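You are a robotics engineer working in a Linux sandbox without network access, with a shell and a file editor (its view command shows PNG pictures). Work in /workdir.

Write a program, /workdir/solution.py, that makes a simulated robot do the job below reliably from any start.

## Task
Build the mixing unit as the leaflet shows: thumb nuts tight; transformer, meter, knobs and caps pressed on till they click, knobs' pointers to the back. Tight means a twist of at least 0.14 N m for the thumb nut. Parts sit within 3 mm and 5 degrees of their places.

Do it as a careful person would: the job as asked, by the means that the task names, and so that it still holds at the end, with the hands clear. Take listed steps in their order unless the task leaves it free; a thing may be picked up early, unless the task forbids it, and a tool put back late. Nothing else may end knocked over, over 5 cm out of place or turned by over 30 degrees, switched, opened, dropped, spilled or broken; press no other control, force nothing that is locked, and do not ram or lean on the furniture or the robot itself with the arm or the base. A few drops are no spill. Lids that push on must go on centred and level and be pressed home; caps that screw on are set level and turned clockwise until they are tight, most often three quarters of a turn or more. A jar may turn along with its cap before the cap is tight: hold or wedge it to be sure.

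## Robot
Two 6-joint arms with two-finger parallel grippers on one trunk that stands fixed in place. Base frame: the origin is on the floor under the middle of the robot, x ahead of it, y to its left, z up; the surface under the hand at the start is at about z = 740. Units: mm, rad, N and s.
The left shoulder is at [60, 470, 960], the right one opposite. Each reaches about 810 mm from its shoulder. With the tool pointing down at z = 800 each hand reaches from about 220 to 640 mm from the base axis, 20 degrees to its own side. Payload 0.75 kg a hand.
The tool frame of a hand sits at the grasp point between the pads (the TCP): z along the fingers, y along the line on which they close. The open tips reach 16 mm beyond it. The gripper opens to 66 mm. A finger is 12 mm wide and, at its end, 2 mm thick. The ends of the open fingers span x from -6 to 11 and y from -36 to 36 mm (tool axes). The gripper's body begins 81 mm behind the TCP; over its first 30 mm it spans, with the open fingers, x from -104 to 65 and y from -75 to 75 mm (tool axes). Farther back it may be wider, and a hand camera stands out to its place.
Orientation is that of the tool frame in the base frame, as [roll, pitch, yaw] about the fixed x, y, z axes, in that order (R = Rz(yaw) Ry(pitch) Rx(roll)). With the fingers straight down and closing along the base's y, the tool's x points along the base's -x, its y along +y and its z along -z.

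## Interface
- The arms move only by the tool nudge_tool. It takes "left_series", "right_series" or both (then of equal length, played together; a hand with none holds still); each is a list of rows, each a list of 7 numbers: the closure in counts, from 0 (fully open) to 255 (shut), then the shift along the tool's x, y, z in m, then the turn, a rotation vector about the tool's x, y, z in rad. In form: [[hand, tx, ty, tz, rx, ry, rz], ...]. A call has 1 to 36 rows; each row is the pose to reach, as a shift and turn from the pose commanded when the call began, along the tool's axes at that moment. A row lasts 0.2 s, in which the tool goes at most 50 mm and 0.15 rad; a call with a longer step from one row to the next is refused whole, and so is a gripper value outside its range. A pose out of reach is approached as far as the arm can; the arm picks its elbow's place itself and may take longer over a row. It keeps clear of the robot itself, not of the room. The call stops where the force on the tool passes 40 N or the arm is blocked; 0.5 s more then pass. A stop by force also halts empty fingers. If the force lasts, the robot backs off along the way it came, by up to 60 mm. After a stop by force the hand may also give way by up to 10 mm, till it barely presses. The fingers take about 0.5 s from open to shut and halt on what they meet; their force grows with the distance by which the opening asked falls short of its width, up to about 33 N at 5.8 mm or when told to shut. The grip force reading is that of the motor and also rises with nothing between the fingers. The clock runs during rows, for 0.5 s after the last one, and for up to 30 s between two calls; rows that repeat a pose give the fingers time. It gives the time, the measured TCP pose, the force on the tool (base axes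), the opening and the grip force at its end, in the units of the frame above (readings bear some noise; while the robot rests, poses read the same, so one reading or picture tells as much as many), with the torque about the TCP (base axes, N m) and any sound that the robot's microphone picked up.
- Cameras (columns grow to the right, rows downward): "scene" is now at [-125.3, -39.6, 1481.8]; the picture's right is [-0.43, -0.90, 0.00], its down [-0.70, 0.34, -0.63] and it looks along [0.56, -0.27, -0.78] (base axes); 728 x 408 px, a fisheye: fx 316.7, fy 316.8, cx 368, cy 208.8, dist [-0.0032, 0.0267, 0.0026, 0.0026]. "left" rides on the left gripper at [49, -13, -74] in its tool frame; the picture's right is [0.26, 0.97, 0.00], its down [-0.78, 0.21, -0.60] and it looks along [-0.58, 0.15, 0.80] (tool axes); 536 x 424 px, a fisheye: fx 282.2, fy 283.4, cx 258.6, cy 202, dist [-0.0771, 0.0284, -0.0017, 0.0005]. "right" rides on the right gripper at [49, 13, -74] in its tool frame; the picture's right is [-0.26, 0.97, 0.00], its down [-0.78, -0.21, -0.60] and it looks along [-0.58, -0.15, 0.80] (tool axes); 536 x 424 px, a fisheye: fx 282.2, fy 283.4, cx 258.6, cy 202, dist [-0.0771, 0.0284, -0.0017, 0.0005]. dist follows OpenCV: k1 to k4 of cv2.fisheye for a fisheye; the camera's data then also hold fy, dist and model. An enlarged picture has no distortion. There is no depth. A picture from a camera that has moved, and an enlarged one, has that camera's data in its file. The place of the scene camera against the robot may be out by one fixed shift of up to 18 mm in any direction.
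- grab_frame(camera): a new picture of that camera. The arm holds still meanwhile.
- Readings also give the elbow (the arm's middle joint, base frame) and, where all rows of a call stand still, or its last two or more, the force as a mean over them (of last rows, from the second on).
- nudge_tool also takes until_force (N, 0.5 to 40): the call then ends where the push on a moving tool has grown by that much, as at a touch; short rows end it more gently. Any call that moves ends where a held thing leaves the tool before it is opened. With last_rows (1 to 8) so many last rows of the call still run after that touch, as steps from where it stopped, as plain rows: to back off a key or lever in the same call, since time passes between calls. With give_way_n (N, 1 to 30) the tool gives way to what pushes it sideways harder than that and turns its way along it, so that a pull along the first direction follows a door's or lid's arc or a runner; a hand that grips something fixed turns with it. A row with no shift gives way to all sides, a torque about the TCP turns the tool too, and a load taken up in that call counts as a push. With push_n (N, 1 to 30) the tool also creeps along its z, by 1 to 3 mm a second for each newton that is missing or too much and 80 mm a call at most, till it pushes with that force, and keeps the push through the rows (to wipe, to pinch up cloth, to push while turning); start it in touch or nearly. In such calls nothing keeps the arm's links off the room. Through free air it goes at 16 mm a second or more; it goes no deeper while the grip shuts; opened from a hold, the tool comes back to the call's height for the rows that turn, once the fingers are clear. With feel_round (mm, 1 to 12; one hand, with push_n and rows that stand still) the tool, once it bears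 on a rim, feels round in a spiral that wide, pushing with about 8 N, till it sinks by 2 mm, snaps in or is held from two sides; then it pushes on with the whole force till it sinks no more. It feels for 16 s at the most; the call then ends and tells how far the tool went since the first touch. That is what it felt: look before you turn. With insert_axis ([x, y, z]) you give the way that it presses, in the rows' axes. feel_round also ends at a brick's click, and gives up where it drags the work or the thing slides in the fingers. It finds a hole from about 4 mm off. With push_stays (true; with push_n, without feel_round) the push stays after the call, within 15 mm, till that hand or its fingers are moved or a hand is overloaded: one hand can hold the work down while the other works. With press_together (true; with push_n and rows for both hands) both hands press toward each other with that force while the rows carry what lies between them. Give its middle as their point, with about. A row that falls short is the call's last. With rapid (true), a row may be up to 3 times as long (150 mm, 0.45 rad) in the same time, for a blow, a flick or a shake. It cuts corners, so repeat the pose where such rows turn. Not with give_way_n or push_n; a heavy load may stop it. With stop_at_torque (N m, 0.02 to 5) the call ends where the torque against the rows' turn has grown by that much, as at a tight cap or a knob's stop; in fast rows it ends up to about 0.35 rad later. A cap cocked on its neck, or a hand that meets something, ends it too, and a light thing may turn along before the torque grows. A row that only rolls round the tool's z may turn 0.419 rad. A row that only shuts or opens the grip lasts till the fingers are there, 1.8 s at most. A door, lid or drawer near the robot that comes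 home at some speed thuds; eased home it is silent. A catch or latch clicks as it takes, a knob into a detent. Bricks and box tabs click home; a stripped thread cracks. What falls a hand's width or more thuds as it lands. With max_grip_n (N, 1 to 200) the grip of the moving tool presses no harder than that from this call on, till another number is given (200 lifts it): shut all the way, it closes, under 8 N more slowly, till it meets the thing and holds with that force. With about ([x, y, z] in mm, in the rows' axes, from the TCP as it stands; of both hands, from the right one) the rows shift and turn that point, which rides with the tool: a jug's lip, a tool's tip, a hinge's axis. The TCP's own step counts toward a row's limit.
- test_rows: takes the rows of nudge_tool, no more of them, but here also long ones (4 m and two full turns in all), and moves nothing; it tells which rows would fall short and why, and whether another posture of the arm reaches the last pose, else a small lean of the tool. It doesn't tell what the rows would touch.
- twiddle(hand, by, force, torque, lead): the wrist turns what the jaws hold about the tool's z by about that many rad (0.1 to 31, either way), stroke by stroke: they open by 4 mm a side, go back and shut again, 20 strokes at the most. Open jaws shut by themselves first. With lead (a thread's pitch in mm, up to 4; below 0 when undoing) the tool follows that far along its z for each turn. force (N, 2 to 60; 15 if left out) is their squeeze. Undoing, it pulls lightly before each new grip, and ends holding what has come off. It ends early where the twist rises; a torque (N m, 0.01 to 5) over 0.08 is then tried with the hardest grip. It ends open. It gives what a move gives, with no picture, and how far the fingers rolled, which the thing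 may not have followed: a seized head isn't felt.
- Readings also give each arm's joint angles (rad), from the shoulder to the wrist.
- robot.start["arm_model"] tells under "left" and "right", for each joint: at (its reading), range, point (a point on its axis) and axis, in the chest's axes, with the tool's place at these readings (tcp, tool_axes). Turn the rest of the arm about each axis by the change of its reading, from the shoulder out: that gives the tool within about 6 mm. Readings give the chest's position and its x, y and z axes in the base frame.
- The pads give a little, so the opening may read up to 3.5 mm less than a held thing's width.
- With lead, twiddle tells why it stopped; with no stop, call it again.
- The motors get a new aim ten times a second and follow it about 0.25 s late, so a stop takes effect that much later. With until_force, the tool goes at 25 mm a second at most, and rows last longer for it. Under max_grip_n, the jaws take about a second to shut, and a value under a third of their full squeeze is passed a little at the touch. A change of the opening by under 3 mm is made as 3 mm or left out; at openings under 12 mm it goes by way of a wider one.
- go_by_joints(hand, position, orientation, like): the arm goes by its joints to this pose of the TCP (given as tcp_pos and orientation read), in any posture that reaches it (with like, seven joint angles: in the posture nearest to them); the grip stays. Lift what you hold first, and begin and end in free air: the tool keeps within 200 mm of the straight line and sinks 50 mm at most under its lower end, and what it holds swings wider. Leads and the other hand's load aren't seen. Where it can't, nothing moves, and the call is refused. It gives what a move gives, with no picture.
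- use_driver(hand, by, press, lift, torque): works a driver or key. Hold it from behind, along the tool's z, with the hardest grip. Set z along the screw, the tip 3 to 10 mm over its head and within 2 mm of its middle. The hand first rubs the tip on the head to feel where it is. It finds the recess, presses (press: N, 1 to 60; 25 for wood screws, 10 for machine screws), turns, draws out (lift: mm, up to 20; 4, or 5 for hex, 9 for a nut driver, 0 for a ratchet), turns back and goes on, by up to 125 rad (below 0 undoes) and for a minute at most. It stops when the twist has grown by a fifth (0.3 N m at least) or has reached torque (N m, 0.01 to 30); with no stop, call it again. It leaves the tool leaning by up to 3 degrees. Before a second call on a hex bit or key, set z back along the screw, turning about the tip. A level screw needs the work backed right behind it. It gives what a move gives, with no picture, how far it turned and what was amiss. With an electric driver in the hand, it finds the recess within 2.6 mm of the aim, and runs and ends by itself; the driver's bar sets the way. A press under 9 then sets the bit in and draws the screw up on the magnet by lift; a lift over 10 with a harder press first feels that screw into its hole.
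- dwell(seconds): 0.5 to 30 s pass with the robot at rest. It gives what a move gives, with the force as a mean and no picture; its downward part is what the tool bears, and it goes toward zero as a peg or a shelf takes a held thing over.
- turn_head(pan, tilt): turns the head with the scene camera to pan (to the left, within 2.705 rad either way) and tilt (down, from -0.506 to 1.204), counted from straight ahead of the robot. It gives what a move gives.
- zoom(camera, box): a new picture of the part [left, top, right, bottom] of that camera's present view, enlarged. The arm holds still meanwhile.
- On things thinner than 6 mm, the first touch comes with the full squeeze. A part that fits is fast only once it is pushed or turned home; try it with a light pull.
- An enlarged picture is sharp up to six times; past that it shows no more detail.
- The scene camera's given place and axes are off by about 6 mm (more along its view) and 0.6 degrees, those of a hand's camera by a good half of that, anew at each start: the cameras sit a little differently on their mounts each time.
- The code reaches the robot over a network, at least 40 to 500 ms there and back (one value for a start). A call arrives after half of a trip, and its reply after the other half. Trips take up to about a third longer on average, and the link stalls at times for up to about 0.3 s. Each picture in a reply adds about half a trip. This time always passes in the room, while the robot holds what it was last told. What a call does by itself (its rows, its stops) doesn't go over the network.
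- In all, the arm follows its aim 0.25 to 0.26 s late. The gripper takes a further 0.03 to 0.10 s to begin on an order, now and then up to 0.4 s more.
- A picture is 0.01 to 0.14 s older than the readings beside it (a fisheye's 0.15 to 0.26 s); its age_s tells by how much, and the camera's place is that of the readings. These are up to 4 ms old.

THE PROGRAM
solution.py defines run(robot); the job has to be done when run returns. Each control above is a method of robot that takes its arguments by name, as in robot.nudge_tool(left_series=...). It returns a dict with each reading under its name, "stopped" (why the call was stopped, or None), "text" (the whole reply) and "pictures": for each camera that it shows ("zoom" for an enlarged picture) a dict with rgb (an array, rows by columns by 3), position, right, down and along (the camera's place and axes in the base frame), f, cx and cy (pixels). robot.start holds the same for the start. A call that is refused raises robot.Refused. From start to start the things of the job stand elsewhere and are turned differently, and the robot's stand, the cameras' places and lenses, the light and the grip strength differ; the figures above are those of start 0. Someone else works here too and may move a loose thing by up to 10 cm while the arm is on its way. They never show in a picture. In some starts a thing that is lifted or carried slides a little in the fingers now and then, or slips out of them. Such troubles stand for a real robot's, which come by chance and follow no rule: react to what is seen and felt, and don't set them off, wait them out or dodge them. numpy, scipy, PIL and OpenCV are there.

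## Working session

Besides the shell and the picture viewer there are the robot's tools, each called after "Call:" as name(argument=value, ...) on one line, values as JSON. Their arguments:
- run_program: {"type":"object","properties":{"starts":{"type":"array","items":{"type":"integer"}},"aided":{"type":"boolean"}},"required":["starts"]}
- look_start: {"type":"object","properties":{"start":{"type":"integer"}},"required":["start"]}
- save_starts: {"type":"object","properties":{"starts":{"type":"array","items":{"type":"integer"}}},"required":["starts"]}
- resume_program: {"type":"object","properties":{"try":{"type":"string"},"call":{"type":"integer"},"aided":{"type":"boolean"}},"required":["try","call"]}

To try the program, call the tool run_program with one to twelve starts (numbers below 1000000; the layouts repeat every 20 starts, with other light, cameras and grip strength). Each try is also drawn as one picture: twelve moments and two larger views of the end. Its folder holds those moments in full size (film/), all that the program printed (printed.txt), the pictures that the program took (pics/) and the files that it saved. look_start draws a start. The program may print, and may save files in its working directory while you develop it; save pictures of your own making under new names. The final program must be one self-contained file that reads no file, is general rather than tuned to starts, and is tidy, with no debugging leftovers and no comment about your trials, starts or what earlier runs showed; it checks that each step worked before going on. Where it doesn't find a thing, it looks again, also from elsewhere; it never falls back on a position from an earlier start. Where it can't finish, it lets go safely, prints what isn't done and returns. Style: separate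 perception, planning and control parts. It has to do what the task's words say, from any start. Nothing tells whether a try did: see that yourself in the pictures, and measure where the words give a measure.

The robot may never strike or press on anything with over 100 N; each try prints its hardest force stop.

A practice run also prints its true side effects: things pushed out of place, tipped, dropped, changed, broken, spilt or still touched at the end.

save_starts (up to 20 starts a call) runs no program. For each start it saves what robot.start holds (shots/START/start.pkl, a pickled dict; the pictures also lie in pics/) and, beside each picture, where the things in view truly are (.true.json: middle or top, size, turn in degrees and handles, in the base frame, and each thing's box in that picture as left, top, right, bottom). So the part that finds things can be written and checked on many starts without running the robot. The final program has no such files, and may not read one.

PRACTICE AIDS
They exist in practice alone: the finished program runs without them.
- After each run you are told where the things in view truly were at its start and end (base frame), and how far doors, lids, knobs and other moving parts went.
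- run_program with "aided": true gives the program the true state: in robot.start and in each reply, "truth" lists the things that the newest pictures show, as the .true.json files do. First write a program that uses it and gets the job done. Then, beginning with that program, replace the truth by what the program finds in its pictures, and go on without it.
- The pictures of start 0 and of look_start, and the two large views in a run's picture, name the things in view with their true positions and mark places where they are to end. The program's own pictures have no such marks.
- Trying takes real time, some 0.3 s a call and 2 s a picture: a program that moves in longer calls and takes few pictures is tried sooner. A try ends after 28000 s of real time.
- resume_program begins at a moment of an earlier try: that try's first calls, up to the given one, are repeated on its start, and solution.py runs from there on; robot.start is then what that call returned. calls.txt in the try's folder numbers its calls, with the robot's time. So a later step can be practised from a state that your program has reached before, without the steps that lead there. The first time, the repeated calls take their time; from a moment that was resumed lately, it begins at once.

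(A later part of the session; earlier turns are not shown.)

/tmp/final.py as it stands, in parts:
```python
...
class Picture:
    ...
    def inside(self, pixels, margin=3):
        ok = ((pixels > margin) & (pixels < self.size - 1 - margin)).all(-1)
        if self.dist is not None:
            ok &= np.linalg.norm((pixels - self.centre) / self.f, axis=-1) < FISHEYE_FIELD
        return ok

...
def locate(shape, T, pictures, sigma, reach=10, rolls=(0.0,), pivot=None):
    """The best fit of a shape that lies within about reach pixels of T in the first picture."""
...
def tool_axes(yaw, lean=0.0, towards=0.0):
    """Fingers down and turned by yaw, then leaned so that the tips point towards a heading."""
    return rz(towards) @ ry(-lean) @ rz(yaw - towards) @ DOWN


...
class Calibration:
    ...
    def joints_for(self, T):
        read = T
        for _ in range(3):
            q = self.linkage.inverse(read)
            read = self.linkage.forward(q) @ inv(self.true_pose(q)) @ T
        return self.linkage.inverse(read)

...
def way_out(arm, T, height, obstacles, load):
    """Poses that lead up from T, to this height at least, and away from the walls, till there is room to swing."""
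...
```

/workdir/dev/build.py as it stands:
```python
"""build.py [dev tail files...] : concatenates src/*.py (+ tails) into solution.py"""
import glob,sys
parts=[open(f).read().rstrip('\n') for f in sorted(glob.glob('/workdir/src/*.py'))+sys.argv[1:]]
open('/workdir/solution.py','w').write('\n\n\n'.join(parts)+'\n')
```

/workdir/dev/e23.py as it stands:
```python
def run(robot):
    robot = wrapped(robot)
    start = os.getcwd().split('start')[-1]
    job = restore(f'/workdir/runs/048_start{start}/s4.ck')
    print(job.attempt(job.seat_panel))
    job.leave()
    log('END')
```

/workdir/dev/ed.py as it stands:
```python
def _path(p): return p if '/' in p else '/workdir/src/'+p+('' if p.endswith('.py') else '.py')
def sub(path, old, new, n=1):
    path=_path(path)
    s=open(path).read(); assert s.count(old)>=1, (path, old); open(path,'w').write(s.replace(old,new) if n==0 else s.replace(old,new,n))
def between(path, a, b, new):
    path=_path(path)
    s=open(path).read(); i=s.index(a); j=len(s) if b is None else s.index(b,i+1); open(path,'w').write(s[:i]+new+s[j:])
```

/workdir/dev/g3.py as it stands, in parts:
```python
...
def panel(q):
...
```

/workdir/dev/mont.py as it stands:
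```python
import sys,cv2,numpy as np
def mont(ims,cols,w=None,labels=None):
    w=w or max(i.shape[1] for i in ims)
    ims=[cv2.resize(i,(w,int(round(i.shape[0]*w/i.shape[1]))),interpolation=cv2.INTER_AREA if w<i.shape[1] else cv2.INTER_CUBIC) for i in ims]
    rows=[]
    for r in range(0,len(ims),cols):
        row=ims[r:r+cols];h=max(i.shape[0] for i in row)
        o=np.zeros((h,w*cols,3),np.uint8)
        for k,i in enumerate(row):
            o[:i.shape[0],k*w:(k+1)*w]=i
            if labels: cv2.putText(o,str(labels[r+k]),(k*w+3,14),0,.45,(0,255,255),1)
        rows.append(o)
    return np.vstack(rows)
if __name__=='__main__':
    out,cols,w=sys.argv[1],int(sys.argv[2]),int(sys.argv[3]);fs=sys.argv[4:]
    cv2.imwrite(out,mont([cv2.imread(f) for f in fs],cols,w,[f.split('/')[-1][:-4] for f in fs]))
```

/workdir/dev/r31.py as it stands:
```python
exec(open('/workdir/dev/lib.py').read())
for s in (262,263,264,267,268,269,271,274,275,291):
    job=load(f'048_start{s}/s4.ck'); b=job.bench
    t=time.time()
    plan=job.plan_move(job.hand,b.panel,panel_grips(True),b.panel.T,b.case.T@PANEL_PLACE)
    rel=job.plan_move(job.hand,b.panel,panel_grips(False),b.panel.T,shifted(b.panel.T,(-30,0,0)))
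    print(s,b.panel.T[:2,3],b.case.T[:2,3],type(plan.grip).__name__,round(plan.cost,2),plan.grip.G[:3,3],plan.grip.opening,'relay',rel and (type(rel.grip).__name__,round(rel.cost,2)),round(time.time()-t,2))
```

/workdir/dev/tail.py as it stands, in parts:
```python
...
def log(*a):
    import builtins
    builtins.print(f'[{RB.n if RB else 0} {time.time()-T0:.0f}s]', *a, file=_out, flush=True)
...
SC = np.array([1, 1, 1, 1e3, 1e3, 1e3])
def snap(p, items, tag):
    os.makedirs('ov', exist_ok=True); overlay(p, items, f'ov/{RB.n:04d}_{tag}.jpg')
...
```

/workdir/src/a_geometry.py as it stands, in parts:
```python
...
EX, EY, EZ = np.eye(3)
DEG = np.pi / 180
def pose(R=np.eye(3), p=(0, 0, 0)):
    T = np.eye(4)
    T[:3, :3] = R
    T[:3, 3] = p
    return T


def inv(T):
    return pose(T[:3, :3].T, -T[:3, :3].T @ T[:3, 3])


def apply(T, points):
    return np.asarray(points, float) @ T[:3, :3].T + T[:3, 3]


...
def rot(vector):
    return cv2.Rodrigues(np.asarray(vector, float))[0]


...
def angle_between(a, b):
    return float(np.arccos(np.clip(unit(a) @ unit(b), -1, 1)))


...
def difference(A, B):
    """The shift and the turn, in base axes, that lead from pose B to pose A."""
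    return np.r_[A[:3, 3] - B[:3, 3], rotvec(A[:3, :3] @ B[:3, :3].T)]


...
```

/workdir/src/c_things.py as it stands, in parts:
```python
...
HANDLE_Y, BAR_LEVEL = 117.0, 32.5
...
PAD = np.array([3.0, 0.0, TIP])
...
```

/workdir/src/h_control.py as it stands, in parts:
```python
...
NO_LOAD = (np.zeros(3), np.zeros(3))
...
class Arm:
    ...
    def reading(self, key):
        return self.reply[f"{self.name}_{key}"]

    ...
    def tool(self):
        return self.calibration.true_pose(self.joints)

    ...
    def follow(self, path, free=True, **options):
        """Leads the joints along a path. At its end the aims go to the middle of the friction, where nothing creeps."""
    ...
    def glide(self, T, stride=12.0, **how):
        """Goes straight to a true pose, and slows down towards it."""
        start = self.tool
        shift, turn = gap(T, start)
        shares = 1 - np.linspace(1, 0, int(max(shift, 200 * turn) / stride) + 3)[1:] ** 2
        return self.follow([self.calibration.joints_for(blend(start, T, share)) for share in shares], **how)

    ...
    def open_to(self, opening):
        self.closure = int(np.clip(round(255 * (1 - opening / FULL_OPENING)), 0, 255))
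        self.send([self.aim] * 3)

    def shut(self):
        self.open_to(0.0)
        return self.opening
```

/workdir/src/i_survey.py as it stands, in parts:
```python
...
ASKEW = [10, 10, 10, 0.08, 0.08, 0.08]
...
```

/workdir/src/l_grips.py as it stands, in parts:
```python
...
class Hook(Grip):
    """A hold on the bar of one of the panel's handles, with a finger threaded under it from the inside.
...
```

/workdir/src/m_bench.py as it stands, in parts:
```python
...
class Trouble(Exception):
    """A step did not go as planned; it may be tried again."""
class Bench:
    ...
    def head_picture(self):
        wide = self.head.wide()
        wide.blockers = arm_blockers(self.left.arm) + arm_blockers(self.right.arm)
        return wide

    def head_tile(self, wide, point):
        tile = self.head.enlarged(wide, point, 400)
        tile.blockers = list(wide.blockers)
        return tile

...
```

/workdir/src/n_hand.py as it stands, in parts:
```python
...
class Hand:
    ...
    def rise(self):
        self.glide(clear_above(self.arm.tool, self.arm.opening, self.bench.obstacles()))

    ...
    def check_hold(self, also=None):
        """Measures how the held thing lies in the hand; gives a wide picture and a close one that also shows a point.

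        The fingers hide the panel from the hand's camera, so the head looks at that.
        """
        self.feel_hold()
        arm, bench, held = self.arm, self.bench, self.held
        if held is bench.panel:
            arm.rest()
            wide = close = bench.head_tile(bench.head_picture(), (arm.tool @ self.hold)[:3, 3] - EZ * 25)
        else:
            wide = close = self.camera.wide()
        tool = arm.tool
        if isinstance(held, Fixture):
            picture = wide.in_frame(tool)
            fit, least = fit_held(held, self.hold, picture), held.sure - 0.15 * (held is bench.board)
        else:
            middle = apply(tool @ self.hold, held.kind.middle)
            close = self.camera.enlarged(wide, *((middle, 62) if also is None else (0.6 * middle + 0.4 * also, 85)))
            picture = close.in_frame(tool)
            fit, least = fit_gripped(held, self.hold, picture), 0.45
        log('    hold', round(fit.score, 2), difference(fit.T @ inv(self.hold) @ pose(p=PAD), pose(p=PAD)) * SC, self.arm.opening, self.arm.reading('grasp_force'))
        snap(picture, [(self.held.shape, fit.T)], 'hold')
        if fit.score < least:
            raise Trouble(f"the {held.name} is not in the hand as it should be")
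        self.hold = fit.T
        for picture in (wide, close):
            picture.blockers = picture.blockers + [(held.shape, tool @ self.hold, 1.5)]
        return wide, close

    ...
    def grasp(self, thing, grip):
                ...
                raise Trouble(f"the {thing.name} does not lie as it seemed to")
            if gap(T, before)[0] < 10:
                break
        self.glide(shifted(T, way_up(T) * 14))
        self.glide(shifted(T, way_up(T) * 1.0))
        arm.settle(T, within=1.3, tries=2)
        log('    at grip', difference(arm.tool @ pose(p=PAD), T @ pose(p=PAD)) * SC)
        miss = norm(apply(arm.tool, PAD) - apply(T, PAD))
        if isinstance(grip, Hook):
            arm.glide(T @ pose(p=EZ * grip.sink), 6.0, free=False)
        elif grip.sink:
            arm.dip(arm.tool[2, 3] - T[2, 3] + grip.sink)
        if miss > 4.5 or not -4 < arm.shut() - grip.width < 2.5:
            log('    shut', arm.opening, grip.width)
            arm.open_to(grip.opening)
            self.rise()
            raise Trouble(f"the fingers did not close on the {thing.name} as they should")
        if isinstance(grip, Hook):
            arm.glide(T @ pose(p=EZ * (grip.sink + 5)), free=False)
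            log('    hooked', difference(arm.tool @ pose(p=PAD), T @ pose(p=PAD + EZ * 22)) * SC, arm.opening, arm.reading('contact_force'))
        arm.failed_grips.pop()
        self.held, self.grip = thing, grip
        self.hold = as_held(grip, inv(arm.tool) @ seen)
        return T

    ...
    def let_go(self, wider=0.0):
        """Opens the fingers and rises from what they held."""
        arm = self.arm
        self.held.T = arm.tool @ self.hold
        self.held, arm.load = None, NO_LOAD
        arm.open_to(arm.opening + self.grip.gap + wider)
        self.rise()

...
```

Call:
resume_program(try="048_start274", call=312, aided=true)

```text
start 274: the program ran to its end; ended at 631 s after 42 calls; force stops 0; side effects: mx panel is still touched; picture: runs/052_start274/film.png
truly, at the start (base frame, mm): circuit board middle [584.0, 7.0, 771.0], turned -90.0 degrees; mixing unit panel middle [579.0, -598.0, 766.0], turned -90.0 degrees; copper transformer middle [375.0, 67.0, 760.0], turned -24.0 degrees; level meter middle [457.0, -31.0, 760.0], turned 72.0 degrees; gain knob middle [380.0, -609.0, 756.0], turned -126.0 degrees; fader cap middle [452.0, -627.0, 755.0], turned -37.0 degrees; thumb nut middle [328.0, -29.0, 750.0], turned 85.0 degrees; gain knob middle [360.0, -573.0, 756.0], turned 180.0 degrees; fader cap middle [332.0, -512.0, 753.0], turned 106.0 degrees; thumb nut middle [356.0, 22.0, 754.0], turned -160.0 degrees; gain knob middle [421.0, -523.0, 756.0], turned 24.0 degrees; fader cap middle [432.0, -685.0, 755.0], turned 71.0 degrees; thumb nut middle [448.0, 71.0, 754.0], turned 130.0 degrees; gain knob middle [340.0, -682.0, 756.0], turned 125.0 degrees; fader cap middle [450.0, -732.0, 755.0], turned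 -5.0 degrees; thumb nut middle [388.0, 141.0, 754.0], turned -90.0 degrees
truly, at the end (base frame, mm): circuit board middle [478.0, -298.0, 783.0], turned -91.0 degrees; mixing unit panel middle [126.0, -679.0, 1075.0], turned 170.0 degrees; copper transformer middle [537.0, -273.0, 774.0], turned -60.0 degrees; level meter middle [505.0, -372.0, 779.0], turned -91.0 degrees; gain knob middle [380.0, -609.0, 756.0], turned -126.0 degrees; fader cap middle [452.0, -627.0, 755.0], turned -37.0 degrees; thumb nut middle [328.0, -29.0, 750.0], turned 85.0 degrees; gain knob middle [360.0, -573.0, 756.0], turned 180.0 degrees; fader cap middle [331.0, -512.0, 753.0], turned 106.0 degrees; thumb nut middle [356.0, 22.0, 754.0], turned -160.0 degrees; gain knob middle [421.0, -523.0, 756.0], turned 24.0 degrees; fader cap middle [432.0, -685.0, 755.0], turned 71.0 degrees; thumb nut middle [448.0, 71.0, 754.0], turned 130.0 degrees; gain knob middle [340.0, -682.0, 756.0], turned 125.0 degrees; fader cap middle [450.0, -732.0, 755.0], turned -5.0 degrees; thumb nut middle [388.0, 141.0, 754.0], turned -90.0 degrees
True
```

```bash
cd /workdir; grep -v "settle\|withheld\|parts \[" runs/052_start274/out.txt | cut -c1-200; ls runs/052_start274/ov; tail -12 runs/052_start274/calls.txt; cd runs/052_start274; python3 ../../dev/mont.py /tmp/r88.png 3 520 $(ls ov/* | sed -n '1p;2p;5p;6p;8p;9p')
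```

```text
[312 1s] case needs 2 [-1. -0. -0.]
[312 1s] grip 0.03923460716174665 38.000000000146684
[316 5s]     sight panel [0.88] 79 [-0.45 -0.06  0.04 -6.89 -0.83  2.21]
[319 7s]     at grip [-0.33  0.11 -0.82  5.27  6.08  1.11]
[322 11s]     hooked [ 2.3   4.57  2.02  0.64  8.57 13.19] 0.7 [-3.0, 2.8, 4.1]
[326 15s]     hold 0.91 [-0.84 -3.58  1.24 49.9  -3.61 12.04] 0.7 28.0
[330 18s]     hold 0.91 [0.15 0.12 0.34 1.71 0.12 0.86] 0.7 28.5
[334 24s]     hold 0.97 [-0.15 -0.53  0.96  0.22  0.22 -1.29] 0.7 28.1
[334 24s]     sight case [0.85] 1015 [ 0.04 -0.28 -0.01  0.02 -0.01 -2.35]
[338 28s]     hold 0.96 [-0.45  0.17  0.23 -0.17  0.45  0.11] 0.7 27.8
[338 28s]     sight case [0.82] 946 [ 0.23  0.14 -0.01  0.03 -0.01  0.82]
[346 37s]     hold 0.95 [ 0.17 -0.09 -0.26 -0.04  0.45 -1.49] 0.7 27.8
[346 37s]    dip (0, 0) [-0.91  0.43  8.75  2.14  6.1   3.13] [2.5, 0.3, -3.9]
[350 49s]     hold 0.96 [ 0.61 -0.16 -0.14  0.22 -0.82  1.42] 0.7 28.0
[350 49s]    sunk [ 0.57 -0.44  0.3   4.13 -0.29  0.65] [1.1, 1.3, -2.3]
[354 58s] END
0316_sight.jpg
0326_hold.jpg
0330_hold.jpg
0334_hold.jpg
0334_sight.jpg
0338_hold.jpg
0338_sight.jpg
0346_hold.jpg
0350_hold.jpg
343 611.2 s nudge_tool
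344 612.4 s dwell
345 612.6 s grab_frame
346 613.0 s zoom
347 618.6 s nudge_tool
348 619.8 s dwell
349 620.0 s grab_frame
350 620.3 s zoom
351 622.0 s nudge_tool
352 624.6 s nudge_tool
353 625.8 s go_by_joints
354 631.1 s nudge_tool
```

View /tmp/r88.png

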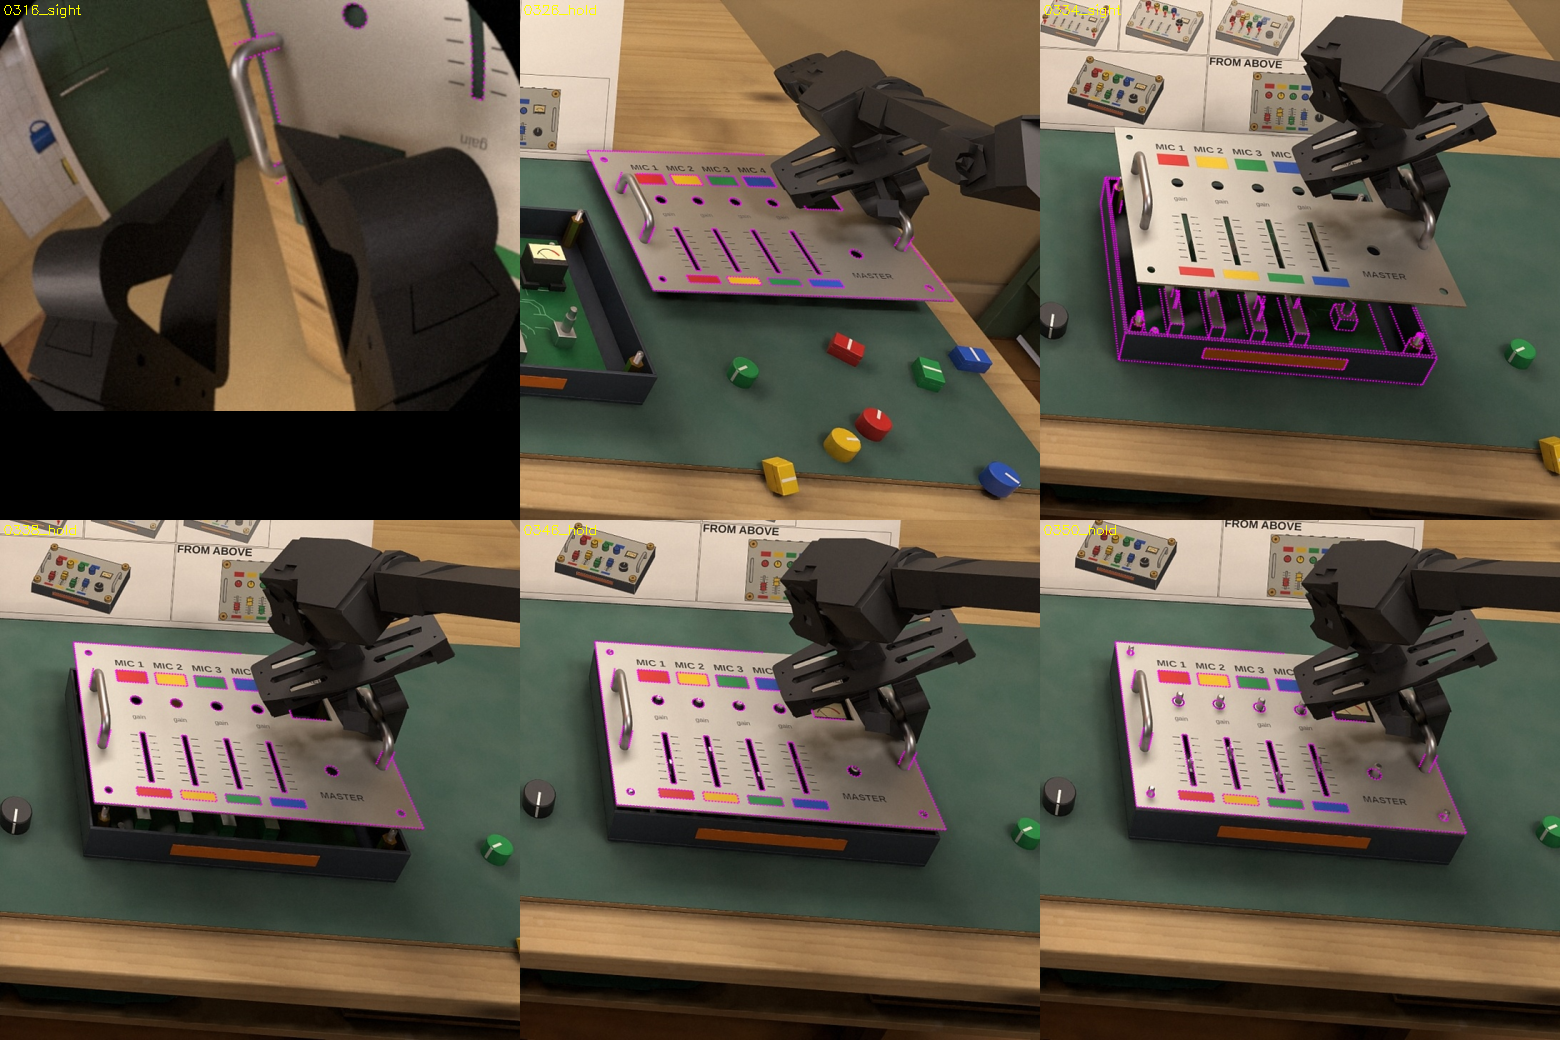

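```bash
cd /workdir; python3 - <<'EOF'
exec(open('/workdir/dev/ed.py').read())
between('l_grips','class Hook(Grip):','def panel_grips','''class Hook(Grip):
    """A hold on the bar of one of the panel's handles, with a finger threaded under it from the inside.

    The tips shut beyond the bar. The edge of the plate comes to bear on the back of the threaded finger, which takes the
    panel's weight as a lever, whatever the strength of the grip. The way out is given in the frame of the tool.
    """

    spares, sink, gap = (15,), 17.0, 15.0

    def __init__(self, side, lean, cost):
        def along_bar(tilt, depth):
            R = rot(EX * side * tilt * DEG) @ tool_axes(0.0, lean)
            return pose(R, (0, side * HANDLE_Y, BAR_LEVEL) + R[:, 2] * depth - R @ PAD)

        super().__init__(np.zeros(3), 0.0, 0.0, 1.0, cost - 2.1)
        self.coming, self.G = along_bar(49, 22), along_bar(40, 42)
        self.way_out = [inv(self.G) @ along_bar(*stop) for stop in np.linspace((40, 42), (48, -14), 9)]

    @property
    def leaving(self):
        return self.G @ self.way_out[4]


''')
between('n_hand','    def let_go(self','    def put_down','''    def let_go(self, wider=0.0):
        """Opens the fingers and rises from what they held."""
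        arm, thing, start = self.arm, self.held, self.arm.tool
        thing.T = start @ self.hold
        self.held, arm.load = None, NO_LOAD
        arm.open_to(arm.opening + self.grip.gap + wider)
        if isinstance(self.grip, Hook):
            self.unhook(thing, start)
        self.rise()

    def unhook(self, panel, start):
        """Draws the finger out along the line on which it held the bar, so that it stays clear of that."""
        arm, bench = self.arm, self.bench
        arm.follow([arm.calibration.joints_for(start @ P) for P in self.grip.way_out], free=False)
        if not panel.askew:
            picture = bench.head_tile(bench.head_picture(), panel.T[:3, 3])
            fit = locate(panel.shape, panel.T, [picture], ASKEW, 24)
            log('    left', round(fit.score, 2), difference(fit.T, panel.T) * SC, arm.reading('contact_force'))
            snap(picture, [(panel.shape, fit.T)], 'left')
            if fit.score < panel.sure or (fit.T - panel.T)[2, 3] > 3:
                arm.shut()
                self.held, panel.T = panel, panel.home
                raise Trouble("the panel has come along with the finger")
            panel.T = fit.T

''')
EOF
python3 dev/build.py dev/tail.py dev/e23.py
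```

```text
(no output)
```

Call:
resume_program(try="048_start274", call=312, aided=true)

```text
start 274: the program ran to its end; ended at 635 s after 46 calls; force stops 0; side effects: none; picture: runs/053_start274/film.png
truly, at the start (base frame, mm): circuit board middle [584.0, 7.0, 771.0], turned -90.0 degrees; mixing unit panel middle [579.0, -598.0, 766.0], turned -90.0 degrees; copper transformer middle [375.0, 67.0, 760.0], turned -24.0 degrees; level meter middle [457.0, -31.0, 760.0], turned 72.0 degrees; gain knob middle [380.0, -609.0, 756.0], turned -126.0 degrees; fader cap middle [452.0, -627.0, 755.0], turned -37.0 degrees; thumb nut middle [328.0, -29.0, 750.0], turned 85.0 degrees; gain knob middle [360.0, -573.0, 756.0], turned 180.0 degrees; fader cap middle [332.0, -512.0, 753.0], turned 106.0 degrees; thumb nut middle [356.0, 22.0, 754.0], turned -160.0 degrees; gain knob middle [421.0, -523.0, 756.0], turned 24.0 degrees; fader cap middle [432.0, -685.0, 755.0], turned 71.0 degrees; thumb nut middle [448.0, 71.0, 754.0], turned 130.0 degrees; gain knob middle [340.0, -682.0, 756.0], turned 125.0 degrees; fader cap middle [450.0, -732.0, 755.0], turned -5.0 degrees; thumb nut middle [388.0, 141.0, 754.0], turned -90.0 degrees
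truly, at the end (base frame, mm): circuit board middle [478.0, -298.0, 783.0], turned -91.0 degrees; mixing unit panel middle [479.0, -297.0, 809.0], turned -91.0 degrees; copper transformer middle [537.0, -273.0, 774.0], turned -60.0 degrees; level meter middle [505.0, -372.0, 779.0], turned -91.0 degrees; gain knob middle [380.0, -609.0, 756.0], turned -126.0 degrees; fader cap middle [452.0, -627.0, 755.0], turned -37.0 degrees; thumb nut middle [328.0, -29.0, 750.0], turned 85.0 degrees; gain knob middle [360.0, -573.0, 756.0], turned 180.0 degrees; fader cap middle [331.0, -512.0, 753.0], turned 106.0 degrees; thumb nut middle [356.0, 22.0, 754.0], turned -160.0 degrees; gain knob middle [421.0, -523.0, 756.0], turned 24.0 degrees; fader cap middle [432.0, -685.0, 755.0], turned 71.0 degrees; thumb nut middle [448.0, 71.0, 754.0], turned 130.0 degrees; gain knob middle [340.0, -682.0, 756.0], turned 125.0 degrees; fader cap middle [450.0, -732.0, 755.0], turned -5.0 degrees; thumb nut middle [388.0, 141.0, 754.0], turned -90.0 degrees
True
```

```bash
cd /workdir; grep -v "settle\|withheld\|parts \[" runs/053_start274/out.txt | cut -c1-200
```

```text
[312 1s] case needs 2 [-1. -0. -0.]
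[312 1s] grip 0.12066411984857417 40.00000000013657
[316 5s]     sight panel [0.87] 87 [-0.39 -0.3  -0.08 -7.86  0.73  2.23]
[319 7s]     at grip [ 0.58 -0.    0.6  -1.87 -3.69  0.17]
[322 11s]     hooked [ 1.37  4.29  1.51  0.72 10.56 12.17] 0.7 [-5.7, 3.0, 3.2]
[326 15s]     hold 0.94 [-1.08 -4.43  1.32 75.44 -6.29 12.01] 0.4 27.9
[330 19s]     hold 0.91 [ 0.25 -0.18 -0.17  3.51  0.74  0.1 ] 0.4 28.5
[334 25s]     hold 0.97 [ 0.2  -0.47  0.94 -0.48 12.62  0.26] 0.4 28.1
[334 26s]     sight case [0.85] 1014 [ 0.04 -0.26 -0.01  0.02 -0.01 -2.48]
[338 29s]     hold 0.97 [-0.49  0.11  0.15  0.28 -0.74  0.13] 0.4 27.8
[338 30s]     sight case [0.82] 932 [ 0.24  0.09 -0.01  0.03 -0.01  0.64]
[347 39s]     hold 0.95 [ 0.53 -0.05 -0.73 -1.16 -0.79 -0.77] 0.4 27.7
[347 39s]    dip (0, 0) [-1.28 -0.31  9.27 -0.97  6.43 -1.47] [0.0, -0.2, -3.2]
[351 49s]     hold 0.96 [-1.06  0.17  0.72 -1.59 -6.95  0.26] 0.4 29.0
[351 49s]    sunk [ 1.04  0.09 -0.51  2.91 -1.3   2.52] [-1.9, -1.1, -3.3]
[355 55s]     left 0.95 [-0.54  1.19  0.43 -0.68 -0.27 -1.46] [-0.3, -0.3, -0.7]
[358 60s] END
```

```bash
cd /workdir; python3 - <<'EOF'
exec(open('/workdir/dev/ed.py').read())
sub('l_grips','''panel's weight as a lever, whatever the strength of the grip. The way out is given in the frame of the tool.
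    """

    spares, sink, gap = (15,), 17.0, 15.0
''','''panel's weight as a lever, whatever the strength of the grip. The ways in and out are given in the frame of the tool.
    """

    spares, gap = (15,), 15.0
''')
sub('l_grips','''        self.coming, self.G = along_bar(49, 22), along_bar(40, 42)
        self.way_out = [inv(self.G) @ along_bar(*stop) for stop in np.linspace((40, 42), (48, -14), 9)]''','''        self.coming, self.G = along_bar(49, 22), along_bar(38, 42)
        self.way_in = pose(p=(0, 5 * side, 23))
        self.way_out = [inv(self.G) @ along_bar(*stop) for stop in np.linspace((38, 42), (47, -14), 9)]''')
sub('n_hand','''            arm.glide(T @ pose(p=EZ * grip.sink), 6.0, free=False)
''','''            arm.glide(T @ grip.way_in, 6.0, free=False)
            log('    threaded', difference(inv(T @ grip.way_in) @ arm.tool @ pose(p=PAD), pose(p=PAD)) * SC, arm.reading('contact_force'))
''')
between('n_hand','''        if isinstance(grip, Hook):
            arm.glide(T @ pose(p=EZ * (grip.sink + 5))''','        arm.failed_grips.pop()','')
sub('n_hand','''        snap(picture, [(self.held.shape, fit.T)], 'hold')
''','''        snap(picture, [(self.held.shape, fit.T)], 'hold')
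        log(*(['      hook', round(angle_between(fit.T[:3, 2], -EZ) / DEG, 1), apply(fit.T, (0, np.sign(self.grip.G[1, 3]) * 130, 2.5)), apply(fit.T, (0, np.sign(self.grip.G[1, 3]) * 117, 32.5))] if isinstance(self.grip, Hook) else ['withheld']))
''')
EOF
python3 dev/build.py dev/tail.py dev/e23.py
```

```text
(no output)
```

Call:
resume_program(try="048_start274", call=312, aided=true)

```text
start 274: the program ran to its end; ended at 635 s after 46 calls; force stops 0; side effects: none; picture: runs/054_start274/film.png
truly, at the start (base frame, mm): circuit board middle [584.0, 7.0, 771.0], turned -90.0 degrees; mixing unit panel middle [579.0, -598.0, 766.0], turned -90.0 degrees; copper transformer middle [375.0, 67.0, 760.0], turned -24.0 degrees; level meter middle [457.0, -31.0, 760.0], turned 72.0 degrees; gain knob middle [380.0, -609.0, 756.0], turned -126.0 degrees; fader cap middle [452.0, -627.0, 755.0], turned -37.0 degrees; thumb nut middle [328.0, -29.0, 750.0], turned 85.0 degrees; gain knob middle [360.0, -573.0, 756.0], turned 180.0 degrees; fader cap middle [332.0, -512.0, 753.0], turned 106.0 degrees; thumb nut middle [356.0, 22.0, 754.0], turned -160.0 degrees; gain knob middle [421.0, -523.0, 756.0], turned 24.0 degrees; fader cap middle [432.0, -685.0, 755.0], turned 71.0 degrees; thumb nut middle [448.0, 71.0, 754.0], turned 130.0 degrees; gain knob middle [340.0, -682.0, 756.0], turned 125.0 degrees; fader cap middle [450.0, -732.0, 755.0], turned -5.0 degrees; thumb nut middle [388.0, 141.0, 754.0], turned -90.0 degrees
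truly, at the end (base frame, mm): circuit board middle [478.0, -298.0, 783.0], turned -91.0 degrees; mixing unit panel middle [479.0, -297.0, 809.0], turned -91.0 degrees; copper transformer middle [537.0, -273.0, 774.0], turned -60.0 degrees; level meter middle [505.0, -372.0, 779.0], turned -91.0 degrees; gain knob middle [380.0, -609.0, 756.0], turned -126.0 degrees; fader cap middle [452.0, -627.0, 755.0], turned -37.0 degrees; thumb nut middle [328.0, -29.0, 750.0], turned 85.0 degrees; gain knob middle [360.0, -573.0, 756.0], turned 180.0 degrees; fader cap middle [331.0, -512.0, 753.0], turned 106.0 degrees; thumb nut middle [356.0, 22.0, 754.0], turned -160.0 degrees; gain knob middle [421.0, -523.0, 756.0], turned 24.0 degrees; fader cap middle [432.0, -685.0, 755.0], turned 71.0 degrees; thumb nut middle [448.0, 71.0, 754.0], turned 130.0 degrees; gain knob middle [340.0, -682.0, 756.0], turned 125.0 degrees; fader cap middle [450.0, -732.0, 755.0], turned -5.0 degrees; thumb nut middle [388.0, 141.0, 754.0], turned -90.0 degrees
True
```

```bash
cd /workdir; grep -v "settle\|withheld\|parts \[" runs/054_start274/out.txt | cut -c1-200
```

```text
[312 1s] case needs 2 [-1. -0. -0.]
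[312 1s] grip 0.03920545589873925 38.000000000146684
[316 5s]     sight panel [0.88] 79 [-0.45 -0.06  0.04 -6.89 -0.83  2.21]
[320 8s]     at grip [-0.1   1.4  -0.71  3.21  1.11 -0.82]
[321 9s]     threaded [-0.3   1.17  0.14 -2.73 -2.35 -6.81] [-2.4, 0.7, -0.9]
[326 15s]     hold 0.83 [ -0.32   0.55   0.28 -43.82  -0.89  15.21] 0.0 25.3
[326 15s]       hook 40.5 [3.18 8.19 3.93] [  3.27  -1.42 -27.32]
[330 20s]     hold 0.91 [ 0.13 -0.16 -0.42 -1.   -0.43 -0.92] 0.0 25.9
[330 20s]       hook 40.6 [3.32 8.02 3.5 ] [  3.42  -1.62 -27.74]
[334 27s]     hold 0.96 [ 0.25 -0.48  0.82  1.87  1.4   0.6 ] 0.0 26.1
[334 27s]       hook 40.5 [3.55 7.56 4.33] [  3.61  -2.02 -26.93]
[334 27s]     sight case [0.86] 1014 [ 0.02 -0.28 -0.01  0.02 -0.01 -2.32]
[338 31s]     hold 0.95 [-0.23  0.1   0.11 -0.08  0.45  0.08] 0.0 26.1
[338 31s]       hook 40.5 [3.31 7.66 4.45] [  3.36  -1.92 -26.81]
[338 32s]     sight case [0.82] 945 [ 0.24  0.13 -0.01  0.03 -0.01  0.53]
[347 42s]     hold 0.94 [ 0.17  0.06 -0.02 -0.76  0.21 -0.92] 0.0 25.6
[347 42s]       hook 40.5 [3.49 7.71 4.42] [  3.52  -1.9  -26.83]
[347 42s]    dip (0, 0) [-1.04 -0.08  8.42 -0.88  8.15  1.16] [-0.5, -0.6, -4.1]
[351 55s]     hold 0.96 [-0.31 -0.05 -0.06 -3.2  -1.84 -0.08] 0.0 26.0
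[351 55s]       hook 40.7 [3.2  7.62 4.33] [  3.29  -2.09 -26.89]
[351 55s]    sunk [ 0.8   0.16  0.22  3.62  4.87 -0.49] [-1.5, -0.5, -4.2]
[355 62s]     left 0.95 [-0.11  1.01 -0.37 -1.49 -6.69  0.95] [1.1, 0.5, -0.3]
[358 66s] END
```

```bash
cd /workdir; python3 - <<'EOF'
exec(open('/workdir/dev/ed.py').read())
sub('l_grips','along_bar(38, 42)\n','along_bar(40.5, 44.5)\n')
sub('l_grips','np.linspace((38, 42), (47, -14), 9)','np.linspace((40.5, 44.5), (48, -14), 9)')
EOF
python3 dev/r31.py | cut -c1-150 | head -3; cat dev/r27.py; cat dev/e19.py; sed -n 176,186p src/m_bench.py; grep -n -A22 "^class Ground" src/j_parts.py
```

```text
262 [ 571.03 -550.66] [ 442.   -248.48] Hook 0.14 [   3.   -134.54   11.97] 16.0 relay ('Hook', np.float64(0.14)) 0.03
263 [ 542.51 -498.7 ] [ 418.56 -197.08] Hook 0.15 [   3.   -134.54   11.97] 16.0 relay ('Hook', np.float64(0.14)) 0.03
264 [ 525.92 -544.71] [ 443.32 -244.15] Hook 0.14 [   3.   -134.54   11.97] 16.0 relay ('Hook', np.float64(0.14)) 0.03
exec(open('/workdir/dev/lib.py').read())
cases=[('048_start291','s4',338,'panel'),('048_start274','s4',333,'panel'),('045_start246','s4',347,'panel'),('045_start222','s4',450,'panel'),('037_start3007','s1',129,'board'),('037_start3009','s1',138,'board')]
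for i in map(int,sys.argv[1:]):
    run,ck,call,name=cases[i]
    job=load(f'{run}/{ck}.ck'); b=job.bench
    b.head.robot=Replay(run,picno(run,call-5))
    wide=b.head.wide(); tiles=b.head_tiles(wide)
    fit=refind_fixture(b.case,wide,tiles,b.mat); print("case",round(fit.score,2),fit.count,difference(fit.T,b.case.T)*SC); b.case.T=laid_flat(fit.T) if fit.score>0.6 else b.case.T
    f=getattr(b,name)
    t=time.time(); fit=find_askew(f,wide,tiles,b.case,refind_fixture(f,wide,tiles,b.mat).T)
    print(run,name,round(time.time()-t),round(fit.score,2),fit.count,difference(fit.T,b.case.T)*SC,fit.T[:3,3],flush=True)
    cv2.imwrite(f'/tmp/ask{i}.png',overlay(nearest_first(tiles,fit.T[:3,3])[0],[(f.shape,fit.T)]))
    pickle.dump((fit.T,b.case.T),open(f'/tmp/ask{i}.pk','wb'))
# drop tests, chosen by the start number
START = int(os.getcwd().split('start')[-1])
_rng = np.random.default_rng(START)
_dropped = set()
def _drop_parts(kinds):
    real = Hand.enter_part
    def enter_part(self, seat, place):
        if seat.kind in kinds and seat not in _dropped:
            _dropped.add(seat)
            case = self.bench.case
            T = case.T @ place @ inv(self.hold)
            spot = apply(case.T, (_rng.uniform(-70, 50), _rng.uniform(-95, 95), 0))
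            T = shifted(T, np.r_[(spot - apply(T, PAD))[:2], MAT_TOP + _rng.uniform(85, 110) - apply(T, PAD)[2]])
            self.travel(T)
            log('DROP', seat.name, (inv(case.T) @ T)[:3, 3])
            self.arm.open_to(40); self.arm.shut()
            self.check_hold()
        real(self, seat, place)
    Hand.enter_part = enter_part
def _drop_fixtures():
    real = Hand.enter_fixture
    def enter_fixture(self, place, entry, clearance, aside):
        if self.held.name not in _dropped:
            _dropped.add(self.held.name)
            T = shifted(self.bench.case.T @ place, (_rng.uniform(-20, 20), _rng.uniform(-70, 70), 0))
            self.carry_to(T)
            log('DROP', self.held.name)
            self.arm.open_to(40); self.glide(shifted(self.arm.tool, EZ * 30)); self.arm.shut()
            self.check_hold()
        real(self, place, entry, clearance, aside)
    Hand.enter_fixture = enter_fixture
def carry_on(job, first):
    steps = job.steps()
    for k in range(first, len(steps)):
        if MODE == 'A' and k in (7, 8, 9):
            continue
        log('STEP', k, steps[k][0])
        if not job.attempt(steps[k][1]):
            log('FAILED', k)
            checkpoint(f'f{k}', job)
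            if k < 6: break
            seat = steps[k][1].args[0]
            job.bench.open_seats.remove(seat)
        checkpoint(f's{k}', job)
        if MODE == 'B' and k == 5: break
    job.leave()
    log('END', k)
MODE = {2: 'A', 3: 'B'}.get(START // 1000)
if MODE:
    TRIES = 4
    carry_out = carry_on
    if MODE == 'A': _drop_parts((NUT, MASTER, KNOB, CAP))
    else: _drop_parts((METER, TRANSFORMER)); _drop_fixtures()
        if hand:
            hand.travel(T)
            self.note_parts([hand.close_up(point, 240)])

    def look_from_head(self):
        """Finds the large things anew, and any parts that are not yet known."""
        for hand in self.hands:
            if not isinstance(hand.held, Fixture):
                hand.park()
        wide = self.head_picture()
        tiles = self.head_tiles(wide)
48:class Ground:
49-    """Where loose parts may lie: the mat with its pose T, and the table round it. A part's level is sure within give."""
50-
51-    area, give = TABLE_AREA, 0.7
52-
53-    def __init__(self, T):
54-        self.T = T
55-
56-    def room(self, points):
57-        """How far points lie inside the area."""
58-        local = apply(inv(self.T), points)[..., :2]
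59-        return np.minimum(local - self.area[0], self.area[1] - local).min(-1)
60-
61-    def beyond_edges(self, points):
62-        return np.abs(apply(inv(self.T), points)[..., :2]) - np.array(MAT_SIZE) / 2
63-
64-    def level(self, points):
65-        return np.where(self.beyond_edges(points).max(-1) < -2, MAT_TOP, TABLE_TOP)
66-
67-    def is_printed(self, point):
68-        """Whether a point lies over the mat's label, whose edges may pass for those of a part."""
69-        return (np.abs(apply(inv(self.T), point)[:2] - MAT_LABEL[:2]) < np.array(MAT_LABEL[2:]) / 2 + 10).all()
70-
```

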